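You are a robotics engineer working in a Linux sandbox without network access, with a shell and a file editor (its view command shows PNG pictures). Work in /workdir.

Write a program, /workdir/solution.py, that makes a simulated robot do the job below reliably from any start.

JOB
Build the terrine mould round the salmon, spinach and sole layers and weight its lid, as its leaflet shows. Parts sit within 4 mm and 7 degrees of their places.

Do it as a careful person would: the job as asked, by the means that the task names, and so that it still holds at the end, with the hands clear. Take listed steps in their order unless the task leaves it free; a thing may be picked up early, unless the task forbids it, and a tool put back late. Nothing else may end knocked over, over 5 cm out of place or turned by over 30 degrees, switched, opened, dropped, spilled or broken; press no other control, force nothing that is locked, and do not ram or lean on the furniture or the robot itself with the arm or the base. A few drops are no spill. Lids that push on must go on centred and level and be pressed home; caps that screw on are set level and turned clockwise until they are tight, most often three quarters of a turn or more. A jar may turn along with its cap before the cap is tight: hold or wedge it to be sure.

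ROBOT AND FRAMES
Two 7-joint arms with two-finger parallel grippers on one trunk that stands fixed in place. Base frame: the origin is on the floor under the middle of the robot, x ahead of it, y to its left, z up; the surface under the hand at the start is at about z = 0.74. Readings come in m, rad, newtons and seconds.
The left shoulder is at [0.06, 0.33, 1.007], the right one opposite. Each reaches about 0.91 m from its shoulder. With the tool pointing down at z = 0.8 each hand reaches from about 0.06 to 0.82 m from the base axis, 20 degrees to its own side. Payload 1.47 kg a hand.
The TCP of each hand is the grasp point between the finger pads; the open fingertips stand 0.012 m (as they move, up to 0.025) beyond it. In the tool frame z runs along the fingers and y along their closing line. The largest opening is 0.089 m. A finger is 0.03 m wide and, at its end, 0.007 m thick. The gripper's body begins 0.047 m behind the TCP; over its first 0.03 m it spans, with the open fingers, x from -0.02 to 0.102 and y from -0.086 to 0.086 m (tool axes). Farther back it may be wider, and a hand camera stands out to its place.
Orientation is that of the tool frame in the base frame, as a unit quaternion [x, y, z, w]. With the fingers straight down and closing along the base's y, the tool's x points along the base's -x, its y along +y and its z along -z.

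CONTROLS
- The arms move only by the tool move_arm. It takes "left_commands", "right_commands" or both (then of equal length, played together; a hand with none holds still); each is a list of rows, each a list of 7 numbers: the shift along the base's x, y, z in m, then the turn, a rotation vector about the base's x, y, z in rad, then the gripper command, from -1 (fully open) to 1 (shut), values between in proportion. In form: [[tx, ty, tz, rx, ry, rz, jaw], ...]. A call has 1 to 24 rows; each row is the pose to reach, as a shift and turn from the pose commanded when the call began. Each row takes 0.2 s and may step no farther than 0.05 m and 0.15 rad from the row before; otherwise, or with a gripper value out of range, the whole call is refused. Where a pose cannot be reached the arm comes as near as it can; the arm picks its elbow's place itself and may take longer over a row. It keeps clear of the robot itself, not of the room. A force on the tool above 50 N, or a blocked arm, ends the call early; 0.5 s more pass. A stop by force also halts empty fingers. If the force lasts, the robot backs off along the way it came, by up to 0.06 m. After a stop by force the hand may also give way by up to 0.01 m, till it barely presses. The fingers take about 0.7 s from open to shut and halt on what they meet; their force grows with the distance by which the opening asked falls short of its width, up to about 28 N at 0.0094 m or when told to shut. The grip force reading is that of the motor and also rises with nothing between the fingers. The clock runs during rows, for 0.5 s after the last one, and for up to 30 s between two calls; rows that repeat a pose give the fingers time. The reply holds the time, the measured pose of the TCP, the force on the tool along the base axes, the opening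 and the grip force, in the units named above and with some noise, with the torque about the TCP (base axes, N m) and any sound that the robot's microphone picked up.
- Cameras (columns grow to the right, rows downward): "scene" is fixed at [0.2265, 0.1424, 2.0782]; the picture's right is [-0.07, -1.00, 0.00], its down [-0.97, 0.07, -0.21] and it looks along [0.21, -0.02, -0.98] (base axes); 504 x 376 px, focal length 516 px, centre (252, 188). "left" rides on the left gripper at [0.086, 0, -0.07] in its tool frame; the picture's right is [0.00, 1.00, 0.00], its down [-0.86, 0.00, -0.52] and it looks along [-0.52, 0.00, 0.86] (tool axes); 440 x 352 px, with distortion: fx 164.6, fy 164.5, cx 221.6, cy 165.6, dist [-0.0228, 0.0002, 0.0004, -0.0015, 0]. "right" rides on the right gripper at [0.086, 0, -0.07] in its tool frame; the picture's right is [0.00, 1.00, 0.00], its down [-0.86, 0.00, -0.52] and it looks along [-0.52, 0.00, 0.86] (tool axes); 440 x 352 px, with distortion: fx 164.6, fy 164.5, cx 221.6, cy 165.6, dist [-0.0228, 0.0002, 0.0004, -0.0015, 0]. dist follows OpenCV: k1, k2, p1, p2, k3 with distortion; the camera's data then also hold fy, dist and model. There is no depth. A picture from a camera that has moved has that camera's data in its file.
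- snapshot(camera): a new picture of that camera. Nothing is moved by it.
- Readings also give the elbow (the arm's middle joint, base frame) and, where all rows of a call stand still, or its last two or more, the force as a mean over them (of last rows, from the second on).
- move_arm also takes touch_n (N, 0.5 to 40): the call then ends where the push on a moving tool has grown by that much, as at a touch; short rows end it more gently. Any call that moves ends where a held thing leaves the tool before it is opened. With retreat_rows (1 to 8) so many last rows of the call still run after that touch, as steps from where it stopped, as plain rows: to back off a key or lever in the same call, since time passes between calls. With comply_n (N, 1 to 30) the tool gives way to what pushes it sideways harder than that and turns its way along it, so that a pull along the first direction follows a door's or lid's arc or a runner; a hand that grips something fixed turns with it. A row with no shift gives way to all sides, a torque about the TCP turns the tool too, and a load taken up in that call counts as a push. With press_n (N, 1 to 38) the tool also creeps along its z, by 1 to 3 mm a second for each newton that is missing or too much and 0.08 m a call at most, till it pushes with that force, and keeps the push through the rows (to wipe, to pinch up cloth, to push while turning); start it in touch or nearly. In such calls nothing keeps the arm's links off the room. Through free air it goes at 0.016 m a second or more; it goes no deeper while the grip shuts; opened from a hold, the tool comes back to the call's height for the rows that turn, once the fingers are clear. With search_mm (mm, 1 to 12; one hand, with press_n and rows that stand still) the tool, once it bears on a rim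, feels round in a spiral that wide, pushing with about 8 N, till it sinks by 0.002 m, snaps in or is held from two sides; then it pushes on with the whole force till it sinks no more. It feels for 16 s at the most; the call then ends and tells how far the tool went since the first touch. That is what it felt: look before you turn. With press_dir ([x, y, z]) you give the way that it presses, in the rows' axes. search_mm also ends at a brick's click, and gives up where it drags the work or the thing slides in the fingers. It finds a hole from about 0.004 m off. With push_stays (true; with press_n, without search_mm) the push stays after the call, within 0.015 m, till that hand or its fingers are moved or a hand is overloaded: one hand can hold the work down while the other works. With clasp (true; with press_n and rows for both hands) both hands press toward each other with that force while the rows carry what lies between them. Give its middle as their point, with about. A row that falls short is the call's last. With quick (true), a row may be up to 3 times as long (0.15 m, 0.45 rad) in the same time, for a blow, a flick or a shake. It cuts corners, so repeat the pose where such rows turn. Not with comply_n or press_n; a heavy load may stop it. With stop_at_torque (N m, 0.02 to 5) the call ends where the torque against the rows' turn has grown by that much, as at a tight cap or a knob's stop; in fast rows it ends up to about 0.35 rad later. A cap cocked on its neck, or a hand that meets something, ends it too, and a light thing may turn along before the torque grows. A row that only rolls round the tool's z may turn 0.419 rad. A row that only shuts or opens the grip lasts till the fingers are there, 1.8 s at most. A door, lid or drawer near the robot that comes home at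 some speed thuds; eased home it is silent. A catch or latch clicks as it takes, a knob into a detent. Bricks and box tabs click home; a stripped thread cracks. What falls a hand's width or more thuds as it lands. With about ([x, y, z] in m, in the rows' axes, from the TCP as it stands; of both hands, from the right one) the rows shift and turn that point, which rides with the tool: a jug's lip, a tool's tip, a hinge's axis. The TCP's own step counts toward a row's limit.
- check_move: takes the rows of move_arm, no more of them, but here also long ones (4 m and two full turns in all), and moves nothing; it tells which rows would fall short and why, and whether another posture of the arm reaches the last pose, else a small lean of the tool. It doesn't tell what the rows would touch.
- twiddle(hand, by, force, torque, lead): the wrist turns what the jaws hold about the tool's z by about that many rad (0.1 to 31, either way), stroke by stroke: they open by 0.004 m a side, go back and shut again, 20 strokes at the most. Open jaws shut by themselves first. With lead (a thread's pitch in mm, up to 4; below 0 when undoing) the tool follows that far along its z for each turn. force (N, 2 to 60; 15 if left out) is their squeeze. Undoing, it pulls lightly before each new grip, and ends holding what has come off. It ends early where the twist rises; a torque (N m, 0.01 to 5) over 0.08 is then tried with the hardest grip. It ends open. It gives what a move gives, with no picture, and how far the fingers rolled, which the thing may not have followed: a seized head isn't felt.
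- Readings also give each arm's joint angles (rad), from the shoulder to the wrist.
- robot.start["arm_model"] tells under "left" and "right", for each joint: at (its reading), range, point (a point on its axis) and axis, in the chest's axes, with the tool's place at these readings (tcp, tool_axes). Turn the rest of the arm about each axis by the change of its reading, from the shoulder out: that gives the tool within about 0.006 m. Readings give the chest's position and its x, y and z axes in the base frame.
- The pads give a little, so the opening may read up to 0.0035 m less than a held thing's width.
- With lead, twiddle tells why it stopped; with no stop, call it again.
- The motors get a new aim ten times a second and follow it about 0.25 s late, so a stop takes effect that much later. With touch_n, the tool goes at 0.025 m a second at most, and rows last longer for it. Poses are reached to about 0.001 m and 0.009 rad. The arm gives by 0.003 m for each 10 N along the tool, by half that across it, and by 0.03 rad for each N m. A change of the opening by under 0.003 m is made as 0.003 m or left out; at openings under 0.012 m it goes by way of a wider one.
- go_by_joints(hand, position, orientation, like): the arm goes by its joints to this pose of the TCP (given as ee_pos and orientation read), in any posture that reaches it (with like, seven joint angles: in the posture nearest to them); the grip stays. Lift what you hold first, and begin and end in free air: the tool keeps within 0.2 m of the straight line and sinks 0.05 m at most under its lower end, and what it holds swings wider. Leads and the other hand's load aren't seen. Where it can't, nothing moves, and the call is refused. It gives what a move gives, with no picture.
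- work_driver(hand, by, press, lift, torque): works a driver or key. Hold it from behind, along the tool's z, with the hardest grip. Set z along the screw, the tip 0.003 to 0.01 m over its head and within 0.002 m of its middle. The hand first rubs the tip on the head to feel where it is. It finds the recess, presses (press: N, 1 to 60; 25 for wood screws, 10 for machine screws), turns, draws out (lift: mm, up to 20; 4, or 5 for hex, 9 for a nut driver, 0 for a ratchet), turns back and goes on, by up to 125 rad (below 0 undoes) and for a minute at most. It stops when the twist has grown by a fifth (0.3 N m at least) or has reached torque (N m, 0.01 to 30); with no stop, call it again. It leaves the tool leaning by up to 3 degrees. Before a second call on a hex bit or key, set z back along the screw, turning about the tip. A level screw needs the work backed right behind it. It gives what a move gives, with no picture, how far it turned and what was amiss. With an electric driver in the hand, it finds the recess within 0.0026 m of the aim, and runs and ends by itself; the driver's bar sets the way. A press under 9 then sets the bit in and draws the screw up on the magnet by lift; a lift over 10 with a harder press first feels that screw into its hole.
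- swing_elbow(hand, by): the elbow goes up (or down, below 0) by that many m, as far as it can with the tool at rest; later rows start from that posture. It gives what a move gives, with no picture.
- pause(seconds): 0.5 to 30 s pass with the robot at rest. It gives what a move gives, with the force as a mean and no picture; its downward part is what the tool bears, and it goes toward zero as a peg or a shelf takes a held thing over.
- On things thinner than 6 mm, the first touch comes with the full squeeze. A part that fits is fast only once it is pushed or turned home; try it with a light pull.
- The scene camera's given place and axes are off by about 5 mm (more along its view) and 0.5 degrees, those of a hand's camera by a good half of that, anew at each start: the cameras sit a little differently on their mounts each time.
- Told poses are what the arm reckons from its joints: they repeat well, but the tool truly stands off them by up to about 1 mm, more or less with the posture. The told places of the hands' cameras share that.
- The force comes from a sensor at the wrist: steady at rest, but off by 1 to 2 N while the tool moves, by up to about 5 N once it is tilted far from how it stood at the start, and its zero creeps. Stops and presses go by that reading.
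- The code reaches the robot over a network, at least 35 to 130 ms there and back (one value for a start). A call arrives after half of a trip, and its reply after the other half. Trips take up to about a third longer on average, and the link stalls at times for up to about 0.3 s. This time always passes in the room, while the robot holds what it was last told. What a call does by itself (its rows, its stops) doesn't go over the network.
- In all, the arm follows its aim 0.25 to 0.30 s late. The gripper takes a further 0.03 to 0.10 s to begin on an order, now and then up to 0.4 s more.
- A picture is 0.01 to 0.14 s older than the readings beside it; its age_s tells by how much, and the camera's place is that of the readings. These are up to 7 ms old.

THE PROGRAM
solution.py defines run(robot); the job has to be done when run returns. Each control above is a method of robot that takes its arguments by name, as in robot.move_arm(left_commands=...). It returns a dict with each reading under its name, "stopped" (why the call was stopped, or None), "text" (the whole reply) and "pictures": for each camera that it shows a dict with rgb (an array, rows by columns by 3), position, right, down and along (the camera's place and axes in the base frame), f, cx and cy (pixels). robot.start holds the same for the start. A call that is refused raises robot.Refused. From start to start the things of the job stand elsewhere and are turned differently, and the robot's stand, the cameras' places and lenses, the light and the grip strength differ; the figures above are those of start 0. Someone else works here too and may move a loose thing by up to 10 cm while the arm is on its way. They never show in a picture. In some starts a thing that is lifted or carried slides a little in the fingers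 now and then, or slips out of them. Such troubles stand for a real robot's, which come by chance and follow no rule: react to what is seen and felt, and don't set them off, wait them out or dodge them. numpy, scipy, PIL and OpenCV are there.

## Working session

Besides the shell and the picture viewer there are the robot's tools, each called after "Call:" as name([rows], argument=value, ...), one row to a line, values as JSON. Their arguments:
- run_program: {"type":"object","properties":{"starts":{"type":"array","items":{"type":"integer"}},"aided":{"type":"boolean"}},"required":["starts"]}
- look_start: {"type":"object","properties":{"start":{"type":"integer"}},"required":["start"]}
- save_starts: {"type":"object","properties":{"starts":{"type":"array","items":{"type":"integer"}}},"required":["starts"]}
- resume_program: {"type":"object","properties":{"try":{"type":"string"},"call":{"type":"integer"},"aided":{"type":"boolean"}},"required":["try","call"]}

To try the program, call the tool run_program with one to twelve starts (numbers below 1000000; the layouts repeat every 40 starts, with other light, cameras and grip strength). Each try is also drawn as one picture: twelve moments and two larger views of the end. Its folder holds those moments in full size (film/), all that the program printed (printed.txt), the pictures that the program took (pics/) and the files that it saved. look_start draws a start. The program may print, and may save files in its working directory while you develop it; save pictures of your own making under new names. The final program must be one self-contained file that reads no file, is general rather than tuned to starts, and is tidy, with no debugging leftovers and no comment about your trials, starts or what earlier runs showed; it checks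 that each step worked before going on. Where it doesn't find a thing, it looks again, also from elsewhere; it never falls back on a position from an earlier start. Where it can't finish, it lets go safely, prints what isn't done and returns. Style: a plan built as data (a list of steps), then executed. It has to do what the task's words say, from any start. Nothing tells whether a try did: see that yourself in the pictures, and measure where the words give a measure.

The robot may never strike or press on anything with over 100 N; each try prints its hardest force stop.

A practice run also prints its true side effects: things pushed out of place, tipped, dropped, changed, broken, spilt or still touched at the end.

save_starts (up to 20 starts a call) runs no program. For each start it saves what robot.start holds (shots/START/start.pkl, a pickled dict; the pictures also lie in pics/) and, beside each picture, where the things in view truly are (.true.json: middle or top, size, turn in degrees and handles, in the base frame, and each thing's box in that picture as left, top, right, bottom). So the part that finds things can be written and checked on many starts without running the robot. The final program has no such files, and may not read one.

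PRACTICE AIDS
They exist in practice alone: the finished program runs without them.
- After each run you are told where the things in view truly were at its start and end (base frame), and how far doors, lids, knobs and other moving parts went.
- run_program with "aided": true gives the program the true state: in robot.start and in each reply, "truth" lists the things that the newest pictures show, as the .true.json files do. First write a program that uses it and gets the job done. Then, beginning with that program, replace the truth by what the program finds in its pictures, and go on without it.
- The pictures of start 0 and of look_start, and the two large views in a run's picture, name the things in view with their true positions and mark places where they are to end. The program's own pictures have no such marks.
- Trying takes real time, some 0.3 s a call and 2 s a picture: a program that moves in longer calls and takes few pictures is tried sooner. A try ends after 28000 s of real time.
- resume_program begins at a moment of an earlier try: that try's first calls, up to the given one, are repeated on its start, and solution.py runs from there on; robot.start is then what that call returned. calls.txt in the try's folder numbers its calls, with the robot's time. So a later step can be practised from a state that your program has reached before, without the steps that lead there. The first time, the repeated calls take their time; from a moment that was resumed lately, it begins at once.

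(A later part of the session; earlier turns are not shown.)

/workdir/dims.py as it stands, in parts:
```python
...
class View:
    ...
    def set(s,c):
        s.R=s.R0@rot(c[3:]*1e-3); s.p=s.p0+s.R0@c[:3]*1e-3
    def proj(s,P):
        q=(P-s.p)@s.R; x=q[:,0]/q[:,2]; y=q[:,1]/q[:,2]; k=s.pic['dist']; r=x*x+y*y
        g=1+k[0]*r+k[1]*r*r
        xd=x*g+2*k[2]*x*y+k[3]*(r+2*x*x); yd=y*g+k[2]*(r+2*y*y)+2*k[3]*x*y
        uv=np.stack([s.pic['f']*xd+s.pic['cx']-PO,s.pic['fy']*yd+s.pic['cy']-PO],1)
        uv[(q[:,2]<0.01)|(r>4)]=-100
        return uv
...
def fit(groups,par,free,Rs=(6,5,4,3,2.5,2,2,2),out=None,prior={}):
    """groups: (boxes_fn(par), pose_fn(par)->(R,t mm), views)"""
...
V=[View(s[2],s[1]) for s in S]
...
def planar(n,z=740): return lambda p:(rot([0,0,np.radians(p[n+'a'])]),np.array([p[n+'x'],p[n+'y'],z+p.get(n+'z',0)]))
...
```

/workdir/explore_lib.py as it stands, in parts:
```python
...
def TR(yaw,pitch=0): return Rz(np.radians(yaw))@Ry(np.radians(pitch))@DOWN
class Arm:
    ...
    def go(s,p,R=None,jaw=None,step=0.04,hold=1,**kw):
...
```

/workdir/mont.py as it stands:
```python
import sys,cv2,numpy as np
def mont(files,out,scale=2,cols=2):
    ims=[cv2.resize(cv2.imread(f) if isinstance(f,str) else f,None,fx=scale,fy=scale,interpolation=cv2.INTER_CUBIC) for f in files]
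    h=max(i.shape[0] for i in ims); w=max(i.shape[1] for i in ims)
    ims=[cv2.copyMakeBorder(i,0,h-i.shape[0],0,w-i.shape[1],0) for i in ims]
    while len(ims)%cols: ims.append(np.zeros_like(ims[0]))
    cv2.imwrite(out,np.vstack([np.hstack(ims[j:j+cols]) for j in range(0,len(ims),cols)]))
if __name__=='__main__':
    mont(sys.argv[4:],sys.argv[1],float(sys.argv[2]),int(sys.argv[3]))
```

View /workdir/v/o9.png

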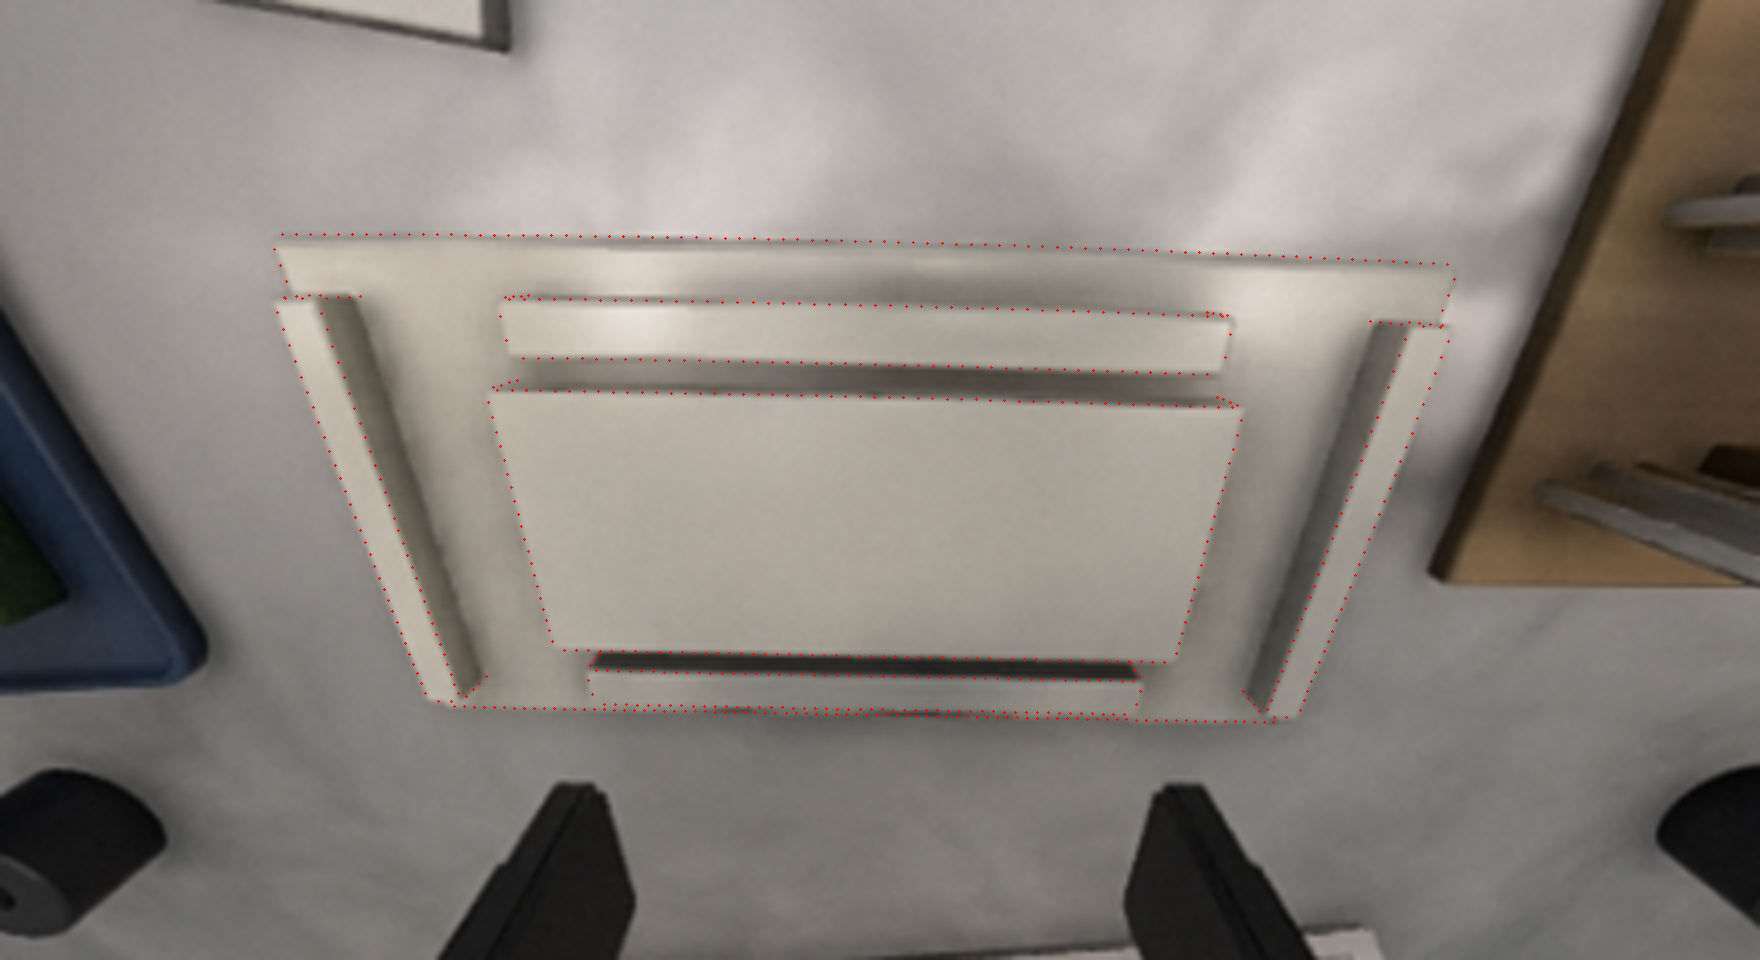

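```bash
cd /workdir; cat > d2.py <<'E'
from dims import *
import dims,sys
G=float(sys.argv[1])
for v in V: v.img=(v.img/180)**G*180/G
par=pickle.load(open('par1.pkl','rb'))
par={k:v for k,v in par.items() if k[0]!='o'}
def lw(p):
    r=p['wr'];B=[(-p['wl'],p['wl'],-p['wt'],p['wt'],0,74,r)]
    for s in(1,-1):
        B.append((*sorted((s*p['a0'],s*p['a1'])),-p['aw'],p['aw'],0,74,r))
        B.append((*sorted((s*p['a2'],s*p['a3'])),-p['aw'],p['aw'],0,74,r))
    return B
def ew(p): return [(-p['el'],p['el'],-p['et'],p['et'],0,74,p['wr'])]
def clamp(p):
    return [(-p['cw'],p['cw'],-p['cl'],p['cl'],p['cb'],34,1)]+[(-p['gw'],p['gw'],*sorted((s*p['gi'],s*p['go'])),0,p['cb']+2,.5) for s in(1,-1)]
def lid(p): return [(-p['ll'],p['ll'],-p['lw'],p['lw'],0,p['lh'],.5),(-p['tt'],p['tt'],-p['tw'],p['tw'],p['lh']-1,38,.8)]
def layer(p): return [(-p['yl'],p['yl'],-p['yw'],p['yw'],0,p['yh'],p['yr'])]
def rack(p): return [(-p['kl'],p['kl'],-p['kw'],p['kw'],0,8,.7)]
par.update(wr=.4,wl=91,wt=2,a0=69,a1=72,a2=77.5,a3=80.5,aw=6,el=26,et=2,cw=6,cl=39,cb=24,gw=2,gi=32,go=38,ll=66.5,lw=25,lh=8,tt=4,tw=16,yl=68,yw=24,yh=17,yr=1.5,kl=100,kw=95)
for n,(x,y,a) in dict(w1=(520,215,-90),w2=(568,215,-90),e1=(472,260,-90),e2=(472,170,-90),c=(423,59,-126),l=(430,-83,-10),y1=(497,-273,-87),y2=(575,-268,-87),y3=(419,-277,-87),k=(496,215,-90)).items():
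    par.update({n+'x':x-.7,n+'y':y,n+'a':a})
W=lambda *i:[V[k] for k in i]
g=[(base,planar('b'),W(0,1,2,3,4,5,6,25,26,27)),(lw,planar('w1',748),W(16,17,18,19,20,21)),(lw,planar('w2',748),W(16,17,18,19,20,21)),
   (ew,planar('e1',748),W(16,19,20,21)),(ew,planar('e2',748),W(16,19,20,21)),(clamp,planar('c'),W(7,9,22,23,24,25,26)),(lid,planar('l'),W(4,5,7,8,9,25)),
   (layer,planar('y1',744),W(12,13,14)),(layer,planar('y2',744),W(12,13,14)),(layer,planar('y3',744),W(12,13,14)),(rack,planar('k'),W(16,19,20,21))]
cam=[f'{h}{k}' for h in('left','right') for k in range(6)]
prior={k:(3 if int(k[-1])<3 else 5) for k in cam}
poses=[n+k for n in 'b w1 w2 e1 e2 c l y1 y2 y3 k'.split() for k in 'xya']
fit(g,par,poses+cam,prior=prior,Rs=(6,5,4,3))
D='ph pl pw rl ri ro rh si so sw sh wl wt a0 a1 a2 a3 aw el et cw cl cb gw gi go ll lw lh tt tw yl yw yh yr kl kw'.split()
fit(g,par,poses+cam+D,prior=prior,out='o',Rs=(4,3,3,2,2,2))
pickle.dump(par,open('par2.pkl','wb'))
E
time python3 d2.py 2.2; python3 d2.py 1 | tail -1; ls v
```

```text
med 0.35 n 14278 bx=575.88(0.04) by=-14.12(0.06) ba=-91.49(0.06) w1x=518.77(0.07) w1y=214.75(0.15) w1a=-89.99(0.07) w2x=567.04(0.07) w2y=214.71(0.13) w2a=-89.91(0.07) e1x=470.92(0.21) e1y=259.67(0.41) e1a=-90.16(0.52) e2x=471.12(0.16) e2y=169.75(0.22) e2a=-89.93(0.53) cx=422.12(0.20) cy=59.09(0.18) ca=-126.03(0.22) lx=428.75(0.18) ly=-84.02(0.12) la=-9.83(0.18) y1x=496.71(0.18) y1y=-273.75(0.24) y1a=-87.21(0.26) y2x=574.53(0.29) y2y=-269.43(0.55) y2a=-87.11(0.38) y3x=418.42(0.16) y3y=-277.53(0.26) y3a=-87.03(0.23) kx=494.83(0.16) ky=214.58(0.12) ka=-89.93(0.10) left0=0.51(0.17) left1=0.43(0.15) left2=-0.31(0.10) left3=-0.21(0.97) left4=2.30(0.92) left5=-0.25(0.67) right0=0.31(0.18) right1=-2.00(0.16) right2=-2.22(0.08) right3=1.93(1.06) right4=-2.32(1.00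) right5=6.12(0.82)
med 0.208 n 13771 bx=575.81(0.05) by=-14.12(0.07) ba=-91.43(0.06) w1x=519.05(0.06) w1y=214.85(0.17) w1a=-89.96(0.06) w2x=566.63(0.07) w2y=214.67(0.15) w2a=-89.93(0.07) e1x=470.93(0.19) e1y=259.87(0.45) e1a=-90.20(0.53) e2x=471.05(0.15) e2y=170.04(0.26) e2a=-90.02(0.48) cx=422.18(0.24) cy=59.34(0.20) ca=-126.03(0.21) lx=429.09(0.18) ly=-83.72(0.13) la=-9.94(0.17) y1x=496.06(0.15) y1y=-272.82(0.33) y1a=-87.09(0.21) y2x=574.26(0.37) y2y=-268.75(0.69) y2a=-87.10(0.42) y3x=418.30(0.25) y3y=-276.86(0.32) y3a=-87.02(0.19) kx=494.68(0.17) ky=214.72(0.15) ka=-89.93(0.10) left0=0.61(0.18) left1=0.29(0.16) left2=-0.14(0.15) left3=-1.84(0.98) left4=1.76(0.97) left5=-0.30(0.66) right0=0.14(0.18) right1=-1.87(0.19) right2=-3.26(0.14) right3=0.95(1.14) right4=-1.37(0.95) right5=4.47(0.82) ph=7.09(0.31) pl=67.52(0.14) pw=26.43(0.07) rl=61.78(0.27) ri=31.84(0.08) ro=40.87(0.10) rh=17.90(0.22) si=91.99(0.15) so=99.67(0.18) sw=40.77(0.22) sh=18.52(0.23) wl=90.89(0.22) wt=1.52(0.04) a0=68.21(0.31) a1=71.21(0.28) a2=77.43(0.22) a3=77.62(0.24) aw=5.94(0.08) el=26.26(0.23) et=1.68(0.11) cw=5.97(0.10) cl=38.67(0.45) cb=23.01(0.39) gw=2.09(0.35) gi=32.14(0.45) go=38.62(0.53) ll=66.20(0.22) lw=24.98(0.12) lh=10.25(0.27) tt=3.70(0.22) tw=15.36(0.35) yl=67.40(0.33) yw=23.38(0.25) yh=17.05(0.63) yr=0.72(1.03) kl=99.83(0.15) kw=94.79(0.17)
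med 0.233 n 15950 bx=575.76(0.05) by=-14.05(0.07) ba=-91.44(0.06) w1x=518.97(0.05) w1y=214.86(0.16) w1a=-89.96(0.06) w2x=566.73(0.07) w2y=214.67(0.12) w2a=-89.96(0.06) e1x=470.78(0.16) e1y=259.88(0.36) e1a=-89.93(0.42) e2x=470.88(0.14) e2y=169.97(0.20) e2a=-90.03(0.43) cx=422.30(0.21) cy=59.22(0.18) ca=-126.06(0.21) lx=428.85(0.19) ly=-83.70(0.13) la=-9.98(0.17) y1x=496.05(0.16) y1y=-273.54(0.28) y1a=-87.19(0.22) y2x=575.05(0.24) y2y=-269.74(0.33) y2a=-87.10(0.23) y3x=417.54(0.20) y3y=-277.60(0.30) y3a=-87.09(0.20) kx=494.73(0.16) ky=214.67(0.14) ka=-89.95(0.10) left0=0.66(0.17) left1=0.42(0.12) left2=-0.45(0.12) left3=-1.38(0.62) left4=1.64(0.91) left5=-0.22(0.64) right0=0.03(0.18) right1=-2.08(0.19) right2=-3.55(0.14) right3=0.56(1.15) right4=-0.90(0.96) right5=5.25(0.82) ph=7.64(0.26) pl=67.69(0.14) pw=26.70(0.07) rl=62.01(0.26) ri=31.74(0.08) ro=41.15(0.10) rh=17.32(0.22) si=92.08(0.16) so=100.03(0.19) sw=40.62(0.21) sh=18.31(0.24) wl=90.77(0.18) wt=1.68(0.04) a0=68.33(0.20) a1=71.92(0.22) a2=77.33(0.16) a3=79.76(0.31) aw=5.68(0.08) el=26.15(0.18) et=1.81(0.10) cw=5.91(0.09) cl=38.92(0.41) cb=23.59(0.36) gw=1.80(0.35) gi=32.22(0.37) go=38.95(0.45) ll=66.41(0.23) lw=25.17(0.12) lh=9.76(0.30) tt=3.99(0.21) tw=15.08(0.32) yl=69.06(0.29) yw=24.39(0.21) yh=15.58(0.50) yr=2.74(0.85) kl=99.86(0.15) kw=94.84(0.16)
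a.png
b.png
c.png
e0.png
e1.png
e2.png
e3.png
e4.png
m0.png
m1.png
m2.png
o0.png
o1.png
o10.png
o11.png
o12.png
o13.png
o14.png
o15.png
o16.png
o17.png
o18.png
o19.png
o2.png
o20.png
o21.png
o22.png
o23.png
o24.png
o3.png
o4.png
o5.png
o6.png
o7.png
o8.png
o9.png
s0_left.png
s0_right.png
s0_scene.png
real	0m17.598s
user	0m18.978s
sys	0m0.467s
```

```bash
cd /workdir; cat > d3.py <<'E'
from dims import *
par=pickle.load(open('par2.pkl','rb'))
def rect(v,n,z,xr,yr,k=16,plane='xy'):
    v.set(np.array([par[f'{v.hand}{i}'] for i in range(6)]))
    Rm,t=planar(n,z)(par)
    xs=np.arange(xr[0],xr[1],1/k);ys=np.arange(yr[0],yr[1],1/k);X,Y=np.meshgrid(xs,ys)
    P=np.stack([X.ravel(),Y.ravel(),0*X.ravel()],1) if plane=='xy' else np.stack([0*X.ravel(),X.ravel(),yr[1]+yr[0]-Y.ravel()],1)
    uv=v.proj((P@Rm.T+t)*1e-3).astype(np.float32).reshape(*X.shape,2)
    im=cv2.remap(v.pic['rgb'][...,::-1].copy(),uv[...,0],uv[...,1],cv2.INTER_CUBIC)
    for x in range(int(np.ceil(xr[0])),int(xr[1])):
        if x%2==0: cv2.line(im,(int((x-xr[0])*k),0),(int((x-xr[0])*k),20 if x%10==0 else 8),(0,0,255),1)
        if x%10==0: cv2.putText(im,str(x),(int((x-xr[0])*k)-10,35),0,.5,(0,0,255),1)
    for y in range(int(np.ceil(yr[0])),int(yr[1])):
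        yy=int((y-yr[0])*k) if plane=='xy' else int((yr[1]-y)*k)
        if y%2==0: cv2.line(im,(0,yy),(20 if y%10==0 else 8,yy),(0,0,255),1)
        if y%10==0: cv2.putText(im,str(y),(22,yy+5),0,.5,(0,0,255),1)
    return im
if __name__=='__main__':
    a=[rect(V[17],'w1',822,(-96,-60),(-10,10)),rect(V[18],'w1',822,(60,96),(-10,10)),rect(V[19],'w1',822,(60,96),(-10,10)),
    rect(V[11],'l',770,(0,1),(0,1)),]
    a=a[:3]+[rect(V[23],'c',740,(-48,48),(-6,42),6,'yz'),rect(V[25],'l',740,(-48,48),(-6,42),6),rect(V[8],'l',750,(-70,70),(-30,30),4)]
    mont(a,'v/a.png',1,3)
E
python3 d3.py
```

```text
(no output)
```

View /workdir/v/a.png

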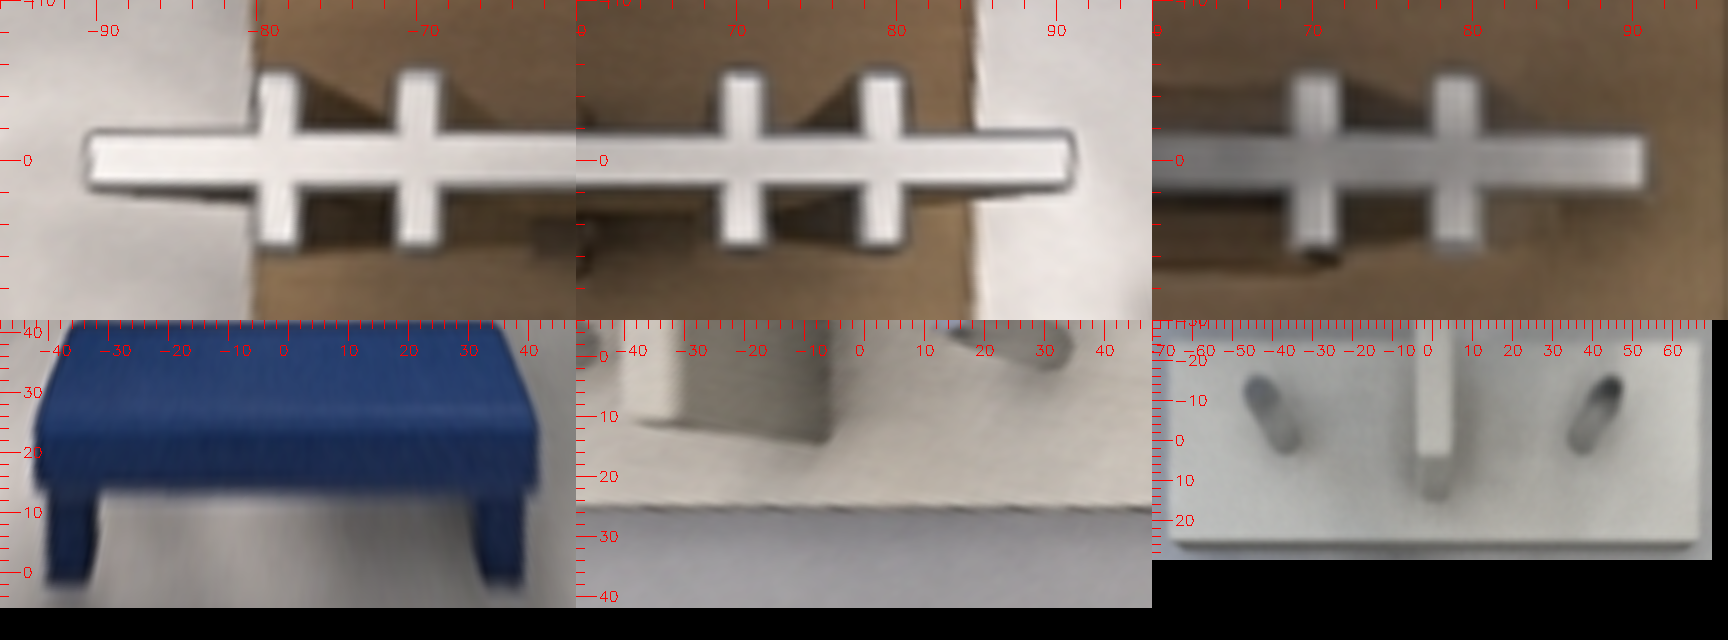

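```bash
cd /workdir; cat explore_lib.py > solution.py; cat >> solution.py <<'E'
def run(robot):
    L=Arm(robot,'left'); R=Arm(robot,'right')
    shots=[]
    def snap(a,tag):
        r=robot.snapshot(camera=a.n); shots.append((tag,a.n,r['pictures'][a.n],a.last[a.n+'_grip_width']))
    def byj(a,p,yaw):
        s=1 if a.n=='left' else -1
        phi=np.arctan2(p[1]-s*.33,p[0]-.06)
        like=[-s*phi,0.2,0,1.9,0,1.2,(s*(np.radians(yaw)-phi))%(2*np.pi)-np.pi]
        a.last=robot.go_by_joints(hand=a.n,position=list(p),orientation=list(Rot.from_matrix(TR(yaw)).as_quat()),like=like)
        print('byj',a.last['text'])
    def jaw(w): return 1-2*w/0.0888
    def raw(a,rows,**kw):
        a.last=robot.move_arm(**{a.n+'_commands':rows},**kw); l=a.last
        print(' raw',rows[-1][:3],kw,l['clock'],l[a.n+'_ee_pos'],l[a.n+'_orientation'],l[a.n+'_contact_force'],l[a.n+'_moment'],l[a.n+'_grip_width'],l[a.n+'_gripper_force'],l['stopped'],{k:v for k,v in l.items() if k not in robot.start and 'allow' not in k})
    byj(L,[0.45,0.45,0.98],90)
    byj(R,[0.497,-0.273,0.95],-87)
    for k in range(4): raw(R,[[0,0,0,0,0,0,-1]]*2)
    for k in range(4): raw(R,[[0.0003,0,0,0,0,0,-1]]*2)
    for k in range(4): raw(R,[[0,0,-0.01,0,0,0,-1]]*2)
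    for k in range(4): raw(R,[[0,0,-0.002,0,0,0,-1]]*4)
    R.go([0.49,-0.145,0.88],TR(-87),jaw=1)
    R.go([0.49,-0.145,0.775],TR(-87))
    raw(R,[[0,0,-0.002*k,0,0,0,1] for k in range(1,10)],touch_n=2)
    raw(R,[[0,0,0,0,0,0,1]]*3)
    raw(R,[[0,0,-0.001,0,0,0,1]]*3)
    raw(R,[[0,0,-0.001,0,0,0,1]]*3)
    R.go([0.49,-0.145,0.86],TR(-87))
    R.go([0.496,-0.273,0.86],TR(-87),jaw=jaw(.062)); snap(R,'pre')
    R.go([0.496,-0.273,0.770],TR(-87)); snap(R,'at')
    for w in (.055,.051,.0475,.0445):
        raw(R,[[0,0,0,0,0,0,jaw(w)]]*3)
    R.jaw=jaw(.0445)
    R.go([0.496,-0.273,0.80],TR(-87),hold=3); snap(R,'held')
    R.go([0.576,-0.014,0.83],TR(-91.4),hold=3); snap(R,'held')
    R.go([0.576,-0.014,0.792],TR(-91.4),hold=3); snap(R,'held')
    raw(R,[[0,0,-0.002*k,0,0,0,R.jaw] for k in range(1,8)],touch_n=2)
    raw(R,[[0,0,0,0,0,0,R.jaw]]*3)
    raw(R,[[0,0,0,0,0,0,jaw(.056)]]*3); R.jaw=jaw(.056); snap(R,'rel')
    R.go([0.576,-0.014,0.86],TR(-91.4),hold=3); snap(R,'after')
    R.go([0.45,-0.35,0.95],TR(-91.4))
    L.go([0.519,0.2148,0.90],TR(90),jaw=jaw(.024)); snap(L,'pre')
    L.go([0.519,0.2148,0.836],TR(90)); snap(L,'at')
    raw(L,[[0,0,0,0,0,0,1]]*3); L.jaw=1; snap(L,'grip')
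    L.go([0.519,0.2148,0.93],TR(90),hold=3); snap(L,'held')
    L.go([0.5467,-0.0134,0.93],TR(88.6),hold=3); snap(L,'held')
    L.go([0.5467,-0.0134,0.90],TR(88.6),hold=3); snap(L,'held')
    L.go([0.5467,-0.0134,0.868],TR(88.6),hold=3); snap(L,'held')
    raw(L,[[0,0,-0.002*k,0,0,0,1] for k in range(1,18)],touch_n=3)
    raw(L,[[0,0,0,0,0,0,1]]*3); snap(L,'held')
    raw(L,[[0,0,0,0,0,0,jaw(.016)]]*3); L.jaw=jaw(.016); snap(L,'rel')
    L.go([0.5467,-0.0134,0.90],TR(88.6),hold=3); snap(L,'after')
    L.go([0.471,0.17,0.90],TR(90),jaw=jaw(.024)); snap(L,'pre')
    L.go([0.471,0.17,0.836],TR(90)); snap(L,'at')
    raw(L,[[0,0,0,0,0,0,1]]*3); L.jaw=1
    L.go([0.471,0.17,0.93],TR(90),hold=3); snap(L,'held')
    L.go([0.5777,0.0604,0.93],TR(-1.4),hold=3); snap(L,'held')
    L.go([0.5777,0.0604,0.914],TR(-1.4),hold=3); snap(L,'held')
    pickle.dump(shots,open('shots.pkl','wb'))
E
```

```text
(no output)
```

Call:
run_program(starts=[6])

```text
start 6: the program ran to its end; ended at 86 s after 78 calls; force stops 0; side effects: mould end is still touched; picture: runs/006_start6/film.png
truly, at the start (base frame, m): mould base middle [0.577, -0.014, 0.749], turned -91.0 degrees; long wall middle [0.52, 0.215, 0.785], turned -90.0 degrees; end wall middle [0.472, 0.26, 0.785], turned -90.0 degrees; wall clamp middle [0.343, 0.205, 0.757], turned -140.0 degrees; long wall middle [0.568, 0.215, 0.785], turned -90.0 degrees; end wall middle [0.472, 0.17, 0.785], turned -90.0 degrees; wall clamp middle [0.423, 0.059, 0.757], turned -126.0 degrees; salmon layer middle [0.497, -0.273, 0.752], turned -87.0 degrees; spinach layer middle [0.575, -0.268, 0.752], turned -87.0 degrees; sole layer middle [0.419, -0.277, 0.752], turned -87.0 degrees; press lid middle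 [0.43, -0.083, 0.759], turned -10.0 degrees; press weight middle [0.667, 0.242, 0.755], turned -98.0 degrees; press weight middle [0.669, -0.246, 0.755], turned -16.0 degrees; draining rack middle [0.496, 0.215, 0.75], turned -90.0 degrees; fillet tray middle [0.497, -0.273, 0.744], turned -87.0 degrees; wire rack middle [0.406, 0.49, 0.755], turned -90.0 degrees
truly, at the end (base frame, m): mould base middle [0.576, -0.014, 0.749], turned -91.0 degrees; long wall middle [0.547, -0.013, 0.785], turned -91.0 degrees; end wall middle [0.472, 0.26, 0.785], turned -90.0 degrees; wall clamp middle [0.343, 0.205, 0.757], turned -140.0 degrees; long wall middle [0.568, 0.215, 0.785], turned -90.0 degrees; end wall middle [0.579, 0.059, 0.864], turned 178.0 degrees; wall clamp middle [0.423, 0.059, 0.757], turned -126.0 degrees; salmon layer middle [0.577, -0.014, 0.766], turned -92.0 degrees; spinach layer middle [0.575, -0.268, 0.752], turned -87.0 degrees; sole layer middle [0.419, -0.277, 0.752], turned -87.0 degrees; press lid middle [0.43, -0.083, 0.759], turned -10.0 degrees; press weight middle [0.667, 0.242, 0.755], turned -98.0 degrees; press weight middle [0.669, -0.246, 0.755], turned -16.0 degrees; fillet tray middle [0.497, -0.273, 0.744], turned -87.0 degrees; draining rack middle [0.496, 0.215, 0.75], turned -90.0 degrees; fish terrine leaflet middle [0.819, -0.054, 0.873], turned -87.0 degrees
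8, -0.3, -0.1] [0.04, -0.01, -0.01] 0.0041 26.5 stopped in row 16 (left hand): the force on the tool changed by as much as was asked; the commanded pose now lies on the row's line, as far along as the tool got {'stopped in row 16 (left hand)': "the force on the tool changed by as much as was asked; the commanded pose now lies on the row's line, as far along as the tool got"}
 raw [0, 0, 0] {} 71.7 [0.5474, -0.013, 0.8416] [-0.699, 0.715, 0.002, -0.001] [0.7, -0.4, -0.2] [0.05, 0.02, -0.02] 0.0041 25.0 None {'left_mean force': [0.53, -0.07, 0.07], 'right_mean force': [-0.1, -0.03, 0.1]}
 raw [0, 0, 0] {} 73.2 [0.5464, -0.0143, 0.8414] [-0.699, 0.715, 0.002, -0.001] [0.3, 0.0, 0.2] [0.0, 0.03, -0.01] 0.016 0.1 None {'left_mean force': [0.32, 0.08, 0.08], 'right_mean force': [-0.1, -0.01, 0.14]}
left go [ 0.5467 -0.0134  0.9   ] err [0.6 0.9 0.6] [ 0.      0.0028 -0.0052] None t 74.8 w 0.016 0.0 [0.3, 0.2, -0.1] [0.304, 0.51, 0.386, 1.583, -0.208, 1.091, -0.86] ['left_mean force', 'right_mean force', "left joints allow a turn about the tool's z of"]
left go [0.471 0.17  0.9  ] err [-0.4  0.3 -0.4] [-0.0057  0.      0.0014] None t 76.7 w 0.0239 0.0 [0.5, -0.1, 0.0] [0.031, -0.014, 0.337, 2.262, 0.012, 0.89, -1.208] ["left joints allow a turn about the tool's z of"]
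left go [0.471 0.17  0.836] err [-0.1 -0.7 -0.6] [ 0.0028 -0.0028  0.0028] None t 78.0 w 0.0239 0.1 [0.3, -0.1, 0.1] [0.042, 0.113, 0.333, 2.328, -0.065, 0.705, -1.147] ["left joints allow a turn about the tool's z of"]
 raw [0, 0, 0] {} 79.5 [0.4709, 0.1694, 0.8354] [0.708, -0.706, 0.0, -0.002] [0.2, 0.0, 0.0] [0.01, 0.05, -0.02] 0.0041 25.6 None {'left_mean force': [0.18, -0.02, 0.04], 'right_mean force': [0.02, 0.0, 0.05]}
left go [0.471 0.17  0.93 ] err [ 0.3 -0.1  0.3] [ 0.0014 -0.0014  0.    ] None t 81.3 w 0.0041 25.4 [0.1, -0.1, -0.4] [0.037, -0.056, 0.332, 2.211, 0.017, 0.983, -1.213] ['left_mean force', 'right_mean force', "left joints allow a turn about the tool's z of"]
left go [0.5777 0.0604 0.93  ] err [ 0.2  0.4 -0.4] [ 0.      0.002  -0.0016] None t 84.9 w 0.0041 25.8 [0.2, 0.2, -0.4] [0.094, 0.456, 0.475, 1.597, -0.222, 1.145, -2.548] ['left_mean force', 'right_mean force', "left joints allow a turn about the tool's z of"]
left go [0.5777 0.0604 0.914 ] err [-0.3 -0.3  0.4] [ 0.      0.002  -0.0016] None t 86.4 w 0.0041 25.2 [0.3, -0.1, -0.3] [0.094, 0.466, 0.471, 1.625, -0.229, 1.107, -2.541] ['left_mean force', 'right_mean force', "left joints allow a turn about the tool's z of"]
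```

```bash
cd /workdir; grep -E '^ raw|go \[|joint angles' runs/006_start6/printed.txt | sed -e "s/\['left_mean.*//; s/\[\"[lr].*//; s/{'stopped.*//; s/'left_mean force'/L/; s/'right_mean force'/R/; s/: the force on the tool changed.*//" | cut -c1-250 | head -52; python3 - <<'E'
import pickle,cv2
from mont import mont
S=pickle.load(open('runs/006_start6/shots.pkl','rb'))
ims=[s[2]['rgb'][:300,110:330,::-1].copy() for s in S]
print(len(ims),[s[0] for s in S])
mont([ims[i] for i in (0,1,2,4,6,7,8,9,10,12,13,14,16,17,21)],'v/a.png',1.6,5)
E
```

```text
left_joint angles: [-0.284, -0.211, -0.014, 2.225, -0.005, 1.127, -1.868]
right_joint angles: [1.358, -0.613, -0.764, 2.082, -0.41, 1.532, -2.433]
left_joint angles: [-0.283, -0.211, -0.014, 2.227, -0.003, 1.127, -1.866]
right_joint angles: [0.162, -0.077, -0.033, 2.18, -0.003, 1.038, -1.492]
 raw [0, 0, 0] {} 5.2 [0.497, -0.273, 0.95] [0.688, 0.726, 0.0, 0.0] [0.1, 0.1, -0.2] [-0.02, 0.0, 0.01] 0.0888 0.1 None {L: [0.22, 0.04, 0.05], R: [0.04, 0.04, -0.17]}
 raw [0, 0, 0] {} 6.2 [0.497, -0.273, 0.95] [0.688, 0.726, 0.0, 0.0] [0.1, -0.1, -0.3] [0.01, 0.01, 0.01] 0.0888 0.1 None {L: [0.22, 0.04, 0.05], R: [0.05, 0.05, -0.17]}
 raw [0, 0, 0] {} 7.2 [0.497, -0.273, 0.95] [0.688, 0.726, 0.0, 0.0] [0.0, 0.0, -0.1] [-0.02, 0.0, 0.0] 0.0888 0.2 None {L: [0.27, 0.03, 0.05], R: [0.05, 0.04, -0.18]}
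 raw [0, 0, 0] {} 8.3 [0.497, -0.2731, 0.95] [0.688, 0.726, 0.0, 0.0] [0.0, 0.1, -0.1] [-0.01, 0.0, 0.0] 0.0888 0.0 None {L: [0.28, 0.01, 0.05], R: [0.05, 0.05, -0.17]}
 raw [0.0003, 0, 0] {} 9.3 [0.497, -0.273, 0.95] [0.688, 0.726, 0.0, 0.0] [0.0, 0.1, -0.3] [-0.03, 0.0, 0.01] 0.0888 0.1 None {}
 raw [0.0003, 0, 0] {} 10.3 [0.4979, -0.273, 0.9501] [0.688, 0.726, 0.0, 0.0] [0.0, 0.0, -0.1] [-0.01, -0.01, 0.01] 0.0888 0.1 None {}
 raw [0.0003, 0, 0] {} 11.3 [0.4978, -0.273, 0.9502] [0.688, 0.726, 0.0, 0.0] [0.1, 0.1, -0.1] [-0.02, 0.01, 0.01] 0.0888 0.0 None {}
 raw [0.0003, 0, 0] {} 12.3 [0.4978, -0.273, 0.9501] [0.688, 0.726, 0.0, 0.0] [0.0, 0.1, -0.2] [-0.02, 0.0, 0.01] 0.0888 0.0 None {}
 raw [0, 0, -0.01] {} 13.3 [0.4981, -0.273, 0.9399] [0.688, 0.726, -0.001, -0.001] [0.0, 0.1, -0.1] [-0.02, 0.01, 0.01] 0.0888 0.0 None {}
 raw [0, 0, -0.01] {} 14.3 [0.4983, -0.2731, 0.9305] [0.688, 0.726, 0.0, 0.0] [0.1, 0.1, -0.1] [-0.01, 0.01, 0.01] 0.0888 0.0 None {}
 raw [0, 0, -0.01] {} 15.3 [0.4974, -0.2728, 0.9201] [0.688, 0.726, -0.001, -0.001] [-0.1, 0.2, 0.1] [-0.03, -0.01, 0.01] 0.0888 0.1 None {}
 raw [0, 0, -0.01] {} 16.4 [0.4978, -0.2727, 0.9097] [0.688, 0.726, -0.001, -0.001] [0.1, 0.1, 0.2] [-0.01, 0.01, 0.01] 0.0888 0.0 None {}
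 raw [0, 0, -0.002] {} 17.8 [0.4981, -0.2729, 0.9078] [0.688, 0.726, 0.0, 0.0] [0.1, 0.0, 0.2] [0.0, 0.02, 0.01] 0.0888 0.1 None {L: [0.27, 0.04, 0.02], R: [0.04, 0.02, 0.11]}
 raw [0, 0, -0.002] {} 19.2 [0.4981, -0.2728, 0.906] [0.688, 0.726, 0.0, 0.0] [0.1, 0.1, 0.1] [-0.02, 0.01, 0.01] 0.0888 0.0 None {L: [0.28, 0.02, -0.01], R: [0.07, 0.11, 0.1]}
 raw [0, 0, -0.002] {} 20.6 [0.498, -0.2728, 0.9039] [0.688, 0.726, 0.0, 0.0] [0.0, 0.1, 0.1] [-0.02, -0.01, 0.0] 0.0888 0.2 None {L: [0.3, 0.02, 0.01], R: [0.05, 0.09, 0.08]}
 raw [0, 0, -0.002] {} 22.0 [0.4981, -0.2727, 0.9019] [0.688, 0.726, 0.0, 0.0] [0.1, 0.2, 0.0] [-0.03, 0.01, 0.01] 0.0888 0.0 None {L: [0.28, 0.02, 0.04], R: [0.02, 0.14, 0.01]}
right go [ 0.49  -0.145  0.88 ] err [-0.2 -0.2  0.4] [ 0.  0. -0.] None t 23.6 w 0.0 23.3 [0.0, 0.1, 0.0] [0.304, 0.103, 0.105, 2.182, -0.014, 0.857, -1.208] 
right go [ 0.49  -0.145  0.775] err [ 0.3 -0.1 -0.3] [-0.0001  0.0028  0.0014] None t 25.0 w 0.0 22.6 [0.0, 0.1, 0.2] [0.305, 0.325, 0.098, 2.25, -0.056, 0.571, -1.178] 
 raw [0, 0, -0.018000000000000002] {'touch_n': 2} 27.0 [0.4905, -0.145, 0.7643] [0.688, 0.726, -0.001, -0.001] [-0.1, 0.2, 0.6] [-0.03, -0.01, 0.01] 0.0 22.5 stopped in row 7 (right hand)
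 raw [0, 0, 0] {} 28.2 [0.4905, -0.145, 0.7643] [0.688, 0.725, 0.0, 0.0] [0.0, 0.0, 0.4] [-0.02, 0.01, 0.01] 0.0 23.2 None {L: [0.29, -0.06, 0.1], R: [-0.04, 0.13, 0.45]}
 raw [0, 0, -0.001] {} 29.4 [0.4906, -0.1449, 0.7643] [0.688, 0.725, 0.0, 0.0] [-0.6, -0.1, 2.7] [-0.03, 0.0, 0.01] 0.0 22.8 None {L: [0.31, -0.06, 0.09], R: [-0.63, -0.16, 2.63]}
 raw [0, 0, -0.001] {} 30.6 [0.4906, -0.1449, 0.7642] [0.688, 0.725, 0.0, 0.0] [-1.6, -0.6, 5.0] [-0.04, 0.06, -0.01] 0.0 22.7 None {L: [0.32, -0.08, 0.09], R: [-1.67, -0.62, 5.07]}
right go [ 0.49  -0.145  0.86 ] err [-0.6 -0.1 -1.5] [ 0.  0. -0.] None t 32.1 w 0.0 22.7 [0.0, 0.0, 0.0] [0.286, 0.141, 0.122, 2.206, -0.023, 0.796, -1.201] 
right go [ 0.496 -0.273  0.86 ] err [ 0.5 -0.4 -0.5] [ 0.      0.     -0.0043] None t 33.7 w 0.0624 0.1 [0.1, 0.1, 0.0] [0.126, 0.058, 0.003, 2.309, -0.002, 0.777, -1.489] 
right go [ 0.496 -0.273  0.77 ] err [-0.7  0.1 -0.1] [-0.0014 -0.0015  0.0042] None t 35.1 w 0.0624 0.1 [0.0, 0.0, 0.2] [0.122, 0.262, 0.009, 2.365, -0.009, 0.513, -1.489] 
 raw [0, 0, 0] {} 36.6 [0.4953, -0.2729, 0.77] [0.687, 0.727, 0.0, 0.001] [0.1, 0.1, 0.1] [-0.01, 0.02, 0.01] 0.0552 0.3 None {L: [0.29, -0.18, 0.02], R: [0.02, 0.09, 0.19]}
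 raw [0, 0, 0] {} 37.8 [0.4953, -0.2728, 0.77] [0.687, 0.727, 0.0, 0.001] [0.0, 0.1, 0.2] [-0.02, 0.0, 0.01] 0.0512 0.1 None {L: [0.29, -0.16, -0.01], R: [0.03, 0.09, 0.21]}
 raw [0, 0, 0] {} 39.0 [0.4957, -0.2728, 0.7704] [0.687, 0.727, 0.001, 0.002] [1.4, 0.2, 0.9] [-0.02, -0.02, 0.01] 0.0476 1.0 None {L: [0.29, -0.12, -0.01], R: [0.87, 0.19, 0.56]}
 raw [0, 0, 0] {} 40.2 [0.4955, -0.273, 0.7706] [0.687, 0.727, 0.001, 0.002] [-0.3, 0.1, 0.9] [-0.02, 0.0, 0.02] 0.0463 4.4 None {L: [0.29, -0.1, -0.03], R: [0.32, 0.19, 0.98]}
right go [ 0.496 -0.273  0.8  ] err [ 0.   0.6 -0.4] [-0.003   0.0056  0.0042] None t 41.7 w 0.0463 4.1 [0.0, 0.1, -1.2] [0.119, 0.19, 0.014, 2.347, -0.005, 0.609, -1.492] 
right go [ 0.576 -0.014  0.83 ] err [ 0.1  0.  -0.2] [ 0.0014 -0.0014 -0.001 ] None t 44.3 w 0.0463 4.4 [0.1, 0.1, -1.1] [0.482, 0.599, 0.082, 1.616, -0.058, 0.925, -0.96] 
right go [ 0.576 -0.014  0.792] err [ 0.2 -0.1 -0.1] [ 0.0014 -0.0014 -0.001 ] None t 45.8 w 0.0463 4.4 [0.0, 0.0, -1.1] [0.482, 0.658, 0.08, 1.639, -0.065, 0.845, -0.955] 
 raw [0, 0, -0.014] {'touch_n': 2} 47.1 [0.5762, -0.0143, 0.7898] [0.716, 0.698, 0.001, 0.0] [0.3, 0.3, 0.1] [-0.03, 0.01, 0.02] 0.0463 4.1 stopped in row 3 (right hand)
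 raw [0, 0, 0] {} 48.3 [0.5762, -0.0144, 0.7898] [0.716, 0.698, 0.001, 0.0] [0.3, 0.2, -0.1] [-0.01, 0.0, 0.01] 0.0463 4.3 None {L: [0.19, -0.02, -0.04], R: [0.38, 0.28, 0.06]}
 raw [0, 0, 0] {} 49.7 [0.5762, -0.0144, 0.7898] [0.716, 0.698, 0.001, 0.0] [0.0, 0.1, 0.1] [-0.02, 0.0, 0.01] 0.0564 0.0 None {L: [0.18, -0.01, -0.06], R: [0.08, 0.13, 0.15]}
right go [ 0.576 -0.014  0.86 ] err [-0.2  0.5 -0.2] [ 0.0014 -0.0014 -0.001 ] None t 51.4 w 0.0564 0.2 [-0.1, 0.1, 0.1] [0.473, 0.557, 0.096, 1.592, -0.059, 0.991, -0.958] 
right go [ 0.45 -0.35  0.95] err [-0.7 -0.3  0. ] [-0.0014  0.0043 -0.001 ] None t 54.4 w 0.0564 0.1 [0.1, 0.0, 0.2] [0.094, -0.246, -0.138, 2.346, -0.04, 1.044, -1.564] 
left go [0.519  0.2148 0.9   ] err [ 0.1 -1.  -0.1] [0.0014 0.0014 0.    ] None t 56.6 w 0.0237 0.1 [0.3, -0.1, 0.0] [-0.021, 0.094, 0.274, 2.133, -0.033, 0.92, -1.299] 
left go [0.519  0.2148 0.836 ] err [0.3 0.2 0.7] [0.     0.0028 0.    ] None t 57.9 w 0.0237 0.0 [0.2, 0.2, 0.1] [-0.012, 0.206, 0.264, 2.201, -0.079, 0.745, -1.267] 
 raw [0, 0, 0] {} 59.3 [0.519, 0.2146, 0.8356] [0.707, -0.707, -0.001, 0.001] [0.4, -0.4, 0.3] [-0.22, 0.02, 0.0] 0.0041 25.8 None {L: [0.32, -0.06, 0.23], R: [-0.01, -0.03, 0.09]}
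left go [0.519  0.2148 0.93  ] err [-0.7  0.4  0.4] [-0.     -0.0028  0.    ] None t 61.2 w 0.0041 26.4 [0.2, 0.1, -1.6] [-0.024, 0.049, 0.272, 2.096, -0.016, 0.997, -1.314] 
left go [ 0.5467 -0.0134  0.93  ] err [ 1.   0.  -0.4] [-0.0057 -0.0028  0.0018] None t 63.7 w 0.0041 26.5 [0.4, 0.0, -1.6] [0.302, 0.482, 0.391, 1.541, -0.19, 1.152, -0.864] 
left go [ 0.5467 -0.0134  0.9   ] err [-0.5  0.2  0.8] [ 0.0042 -0.0015  0.0018] None t 65.2 w 0.0041 26.3 [0.4, 0.1, -1.6] [0.309, 0.506, 0.382, 1.588, -0.209, 1.087, -0.848] 
left go [ 0.5467 -0.0134  0.868 ] err [-0.1 -0.3 -0.3] [0.     0.0028 0.0018] None t 66.6 w 0.0041 26.3 [0.4, 0.0, -1.5] [0.311, 0.548, 0.374, 1.621, -0.223, 1.018, -0.84] 
 raw [0, 0, -0.034] {'touch_n': 3} 70.5 [0.5475, -0.0132, 0.8415] [-0.699, 0.715, 0.001, 0.0] [0.8, -0.3, -0.1] [0.04, -0.01, -0.01] 0.0041 26.5 stopped in row 16 (left hand)
 raw [0, 0, 0] {} 71.7 [0.5474, -0.013, 0.8416] [-0.699, 0.715, 0.002, -0.001] [0.7, -0.4, -0.2] [0.05, 0.02, -0.02] 0.0041 25.0 None {L: [0.53, -0.07, 0.07], R: [-0.1, -0.03, 0.1]}
 raw [0, 0, 0] {} 73.2 [0.5464, -0.0143, 0.8414] [-0.699, 0.715, 0.002, -0.001] [0.3, 0.0, 0.2] [0.0, 0.03, -0.01] 0.016 0.1 None {L: [0.32, 0.08, 0.08], R: [-0.1, -0.01, 0.14]}
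left go [ 0.5467 -0.0134  0.9   ] err [0.6 0.9 0.6] [ 0.      0.0028 -0.0052] None t 74.8 w 0.016 0.0 [0.3, 0.2, -0.1] [0.304, 0.51, 0.386, 1.583, -0.208, 1.091, -0.86] 
22 ['pre', 'at', 'held', 'held', 'held', 'rel', 'after', 'pre', 'at', 'grip', 'held', 'held', 'held', 'held', 'held', 'rel', 'after', 'pre', 'at', 'held', 'held', 'held']
```

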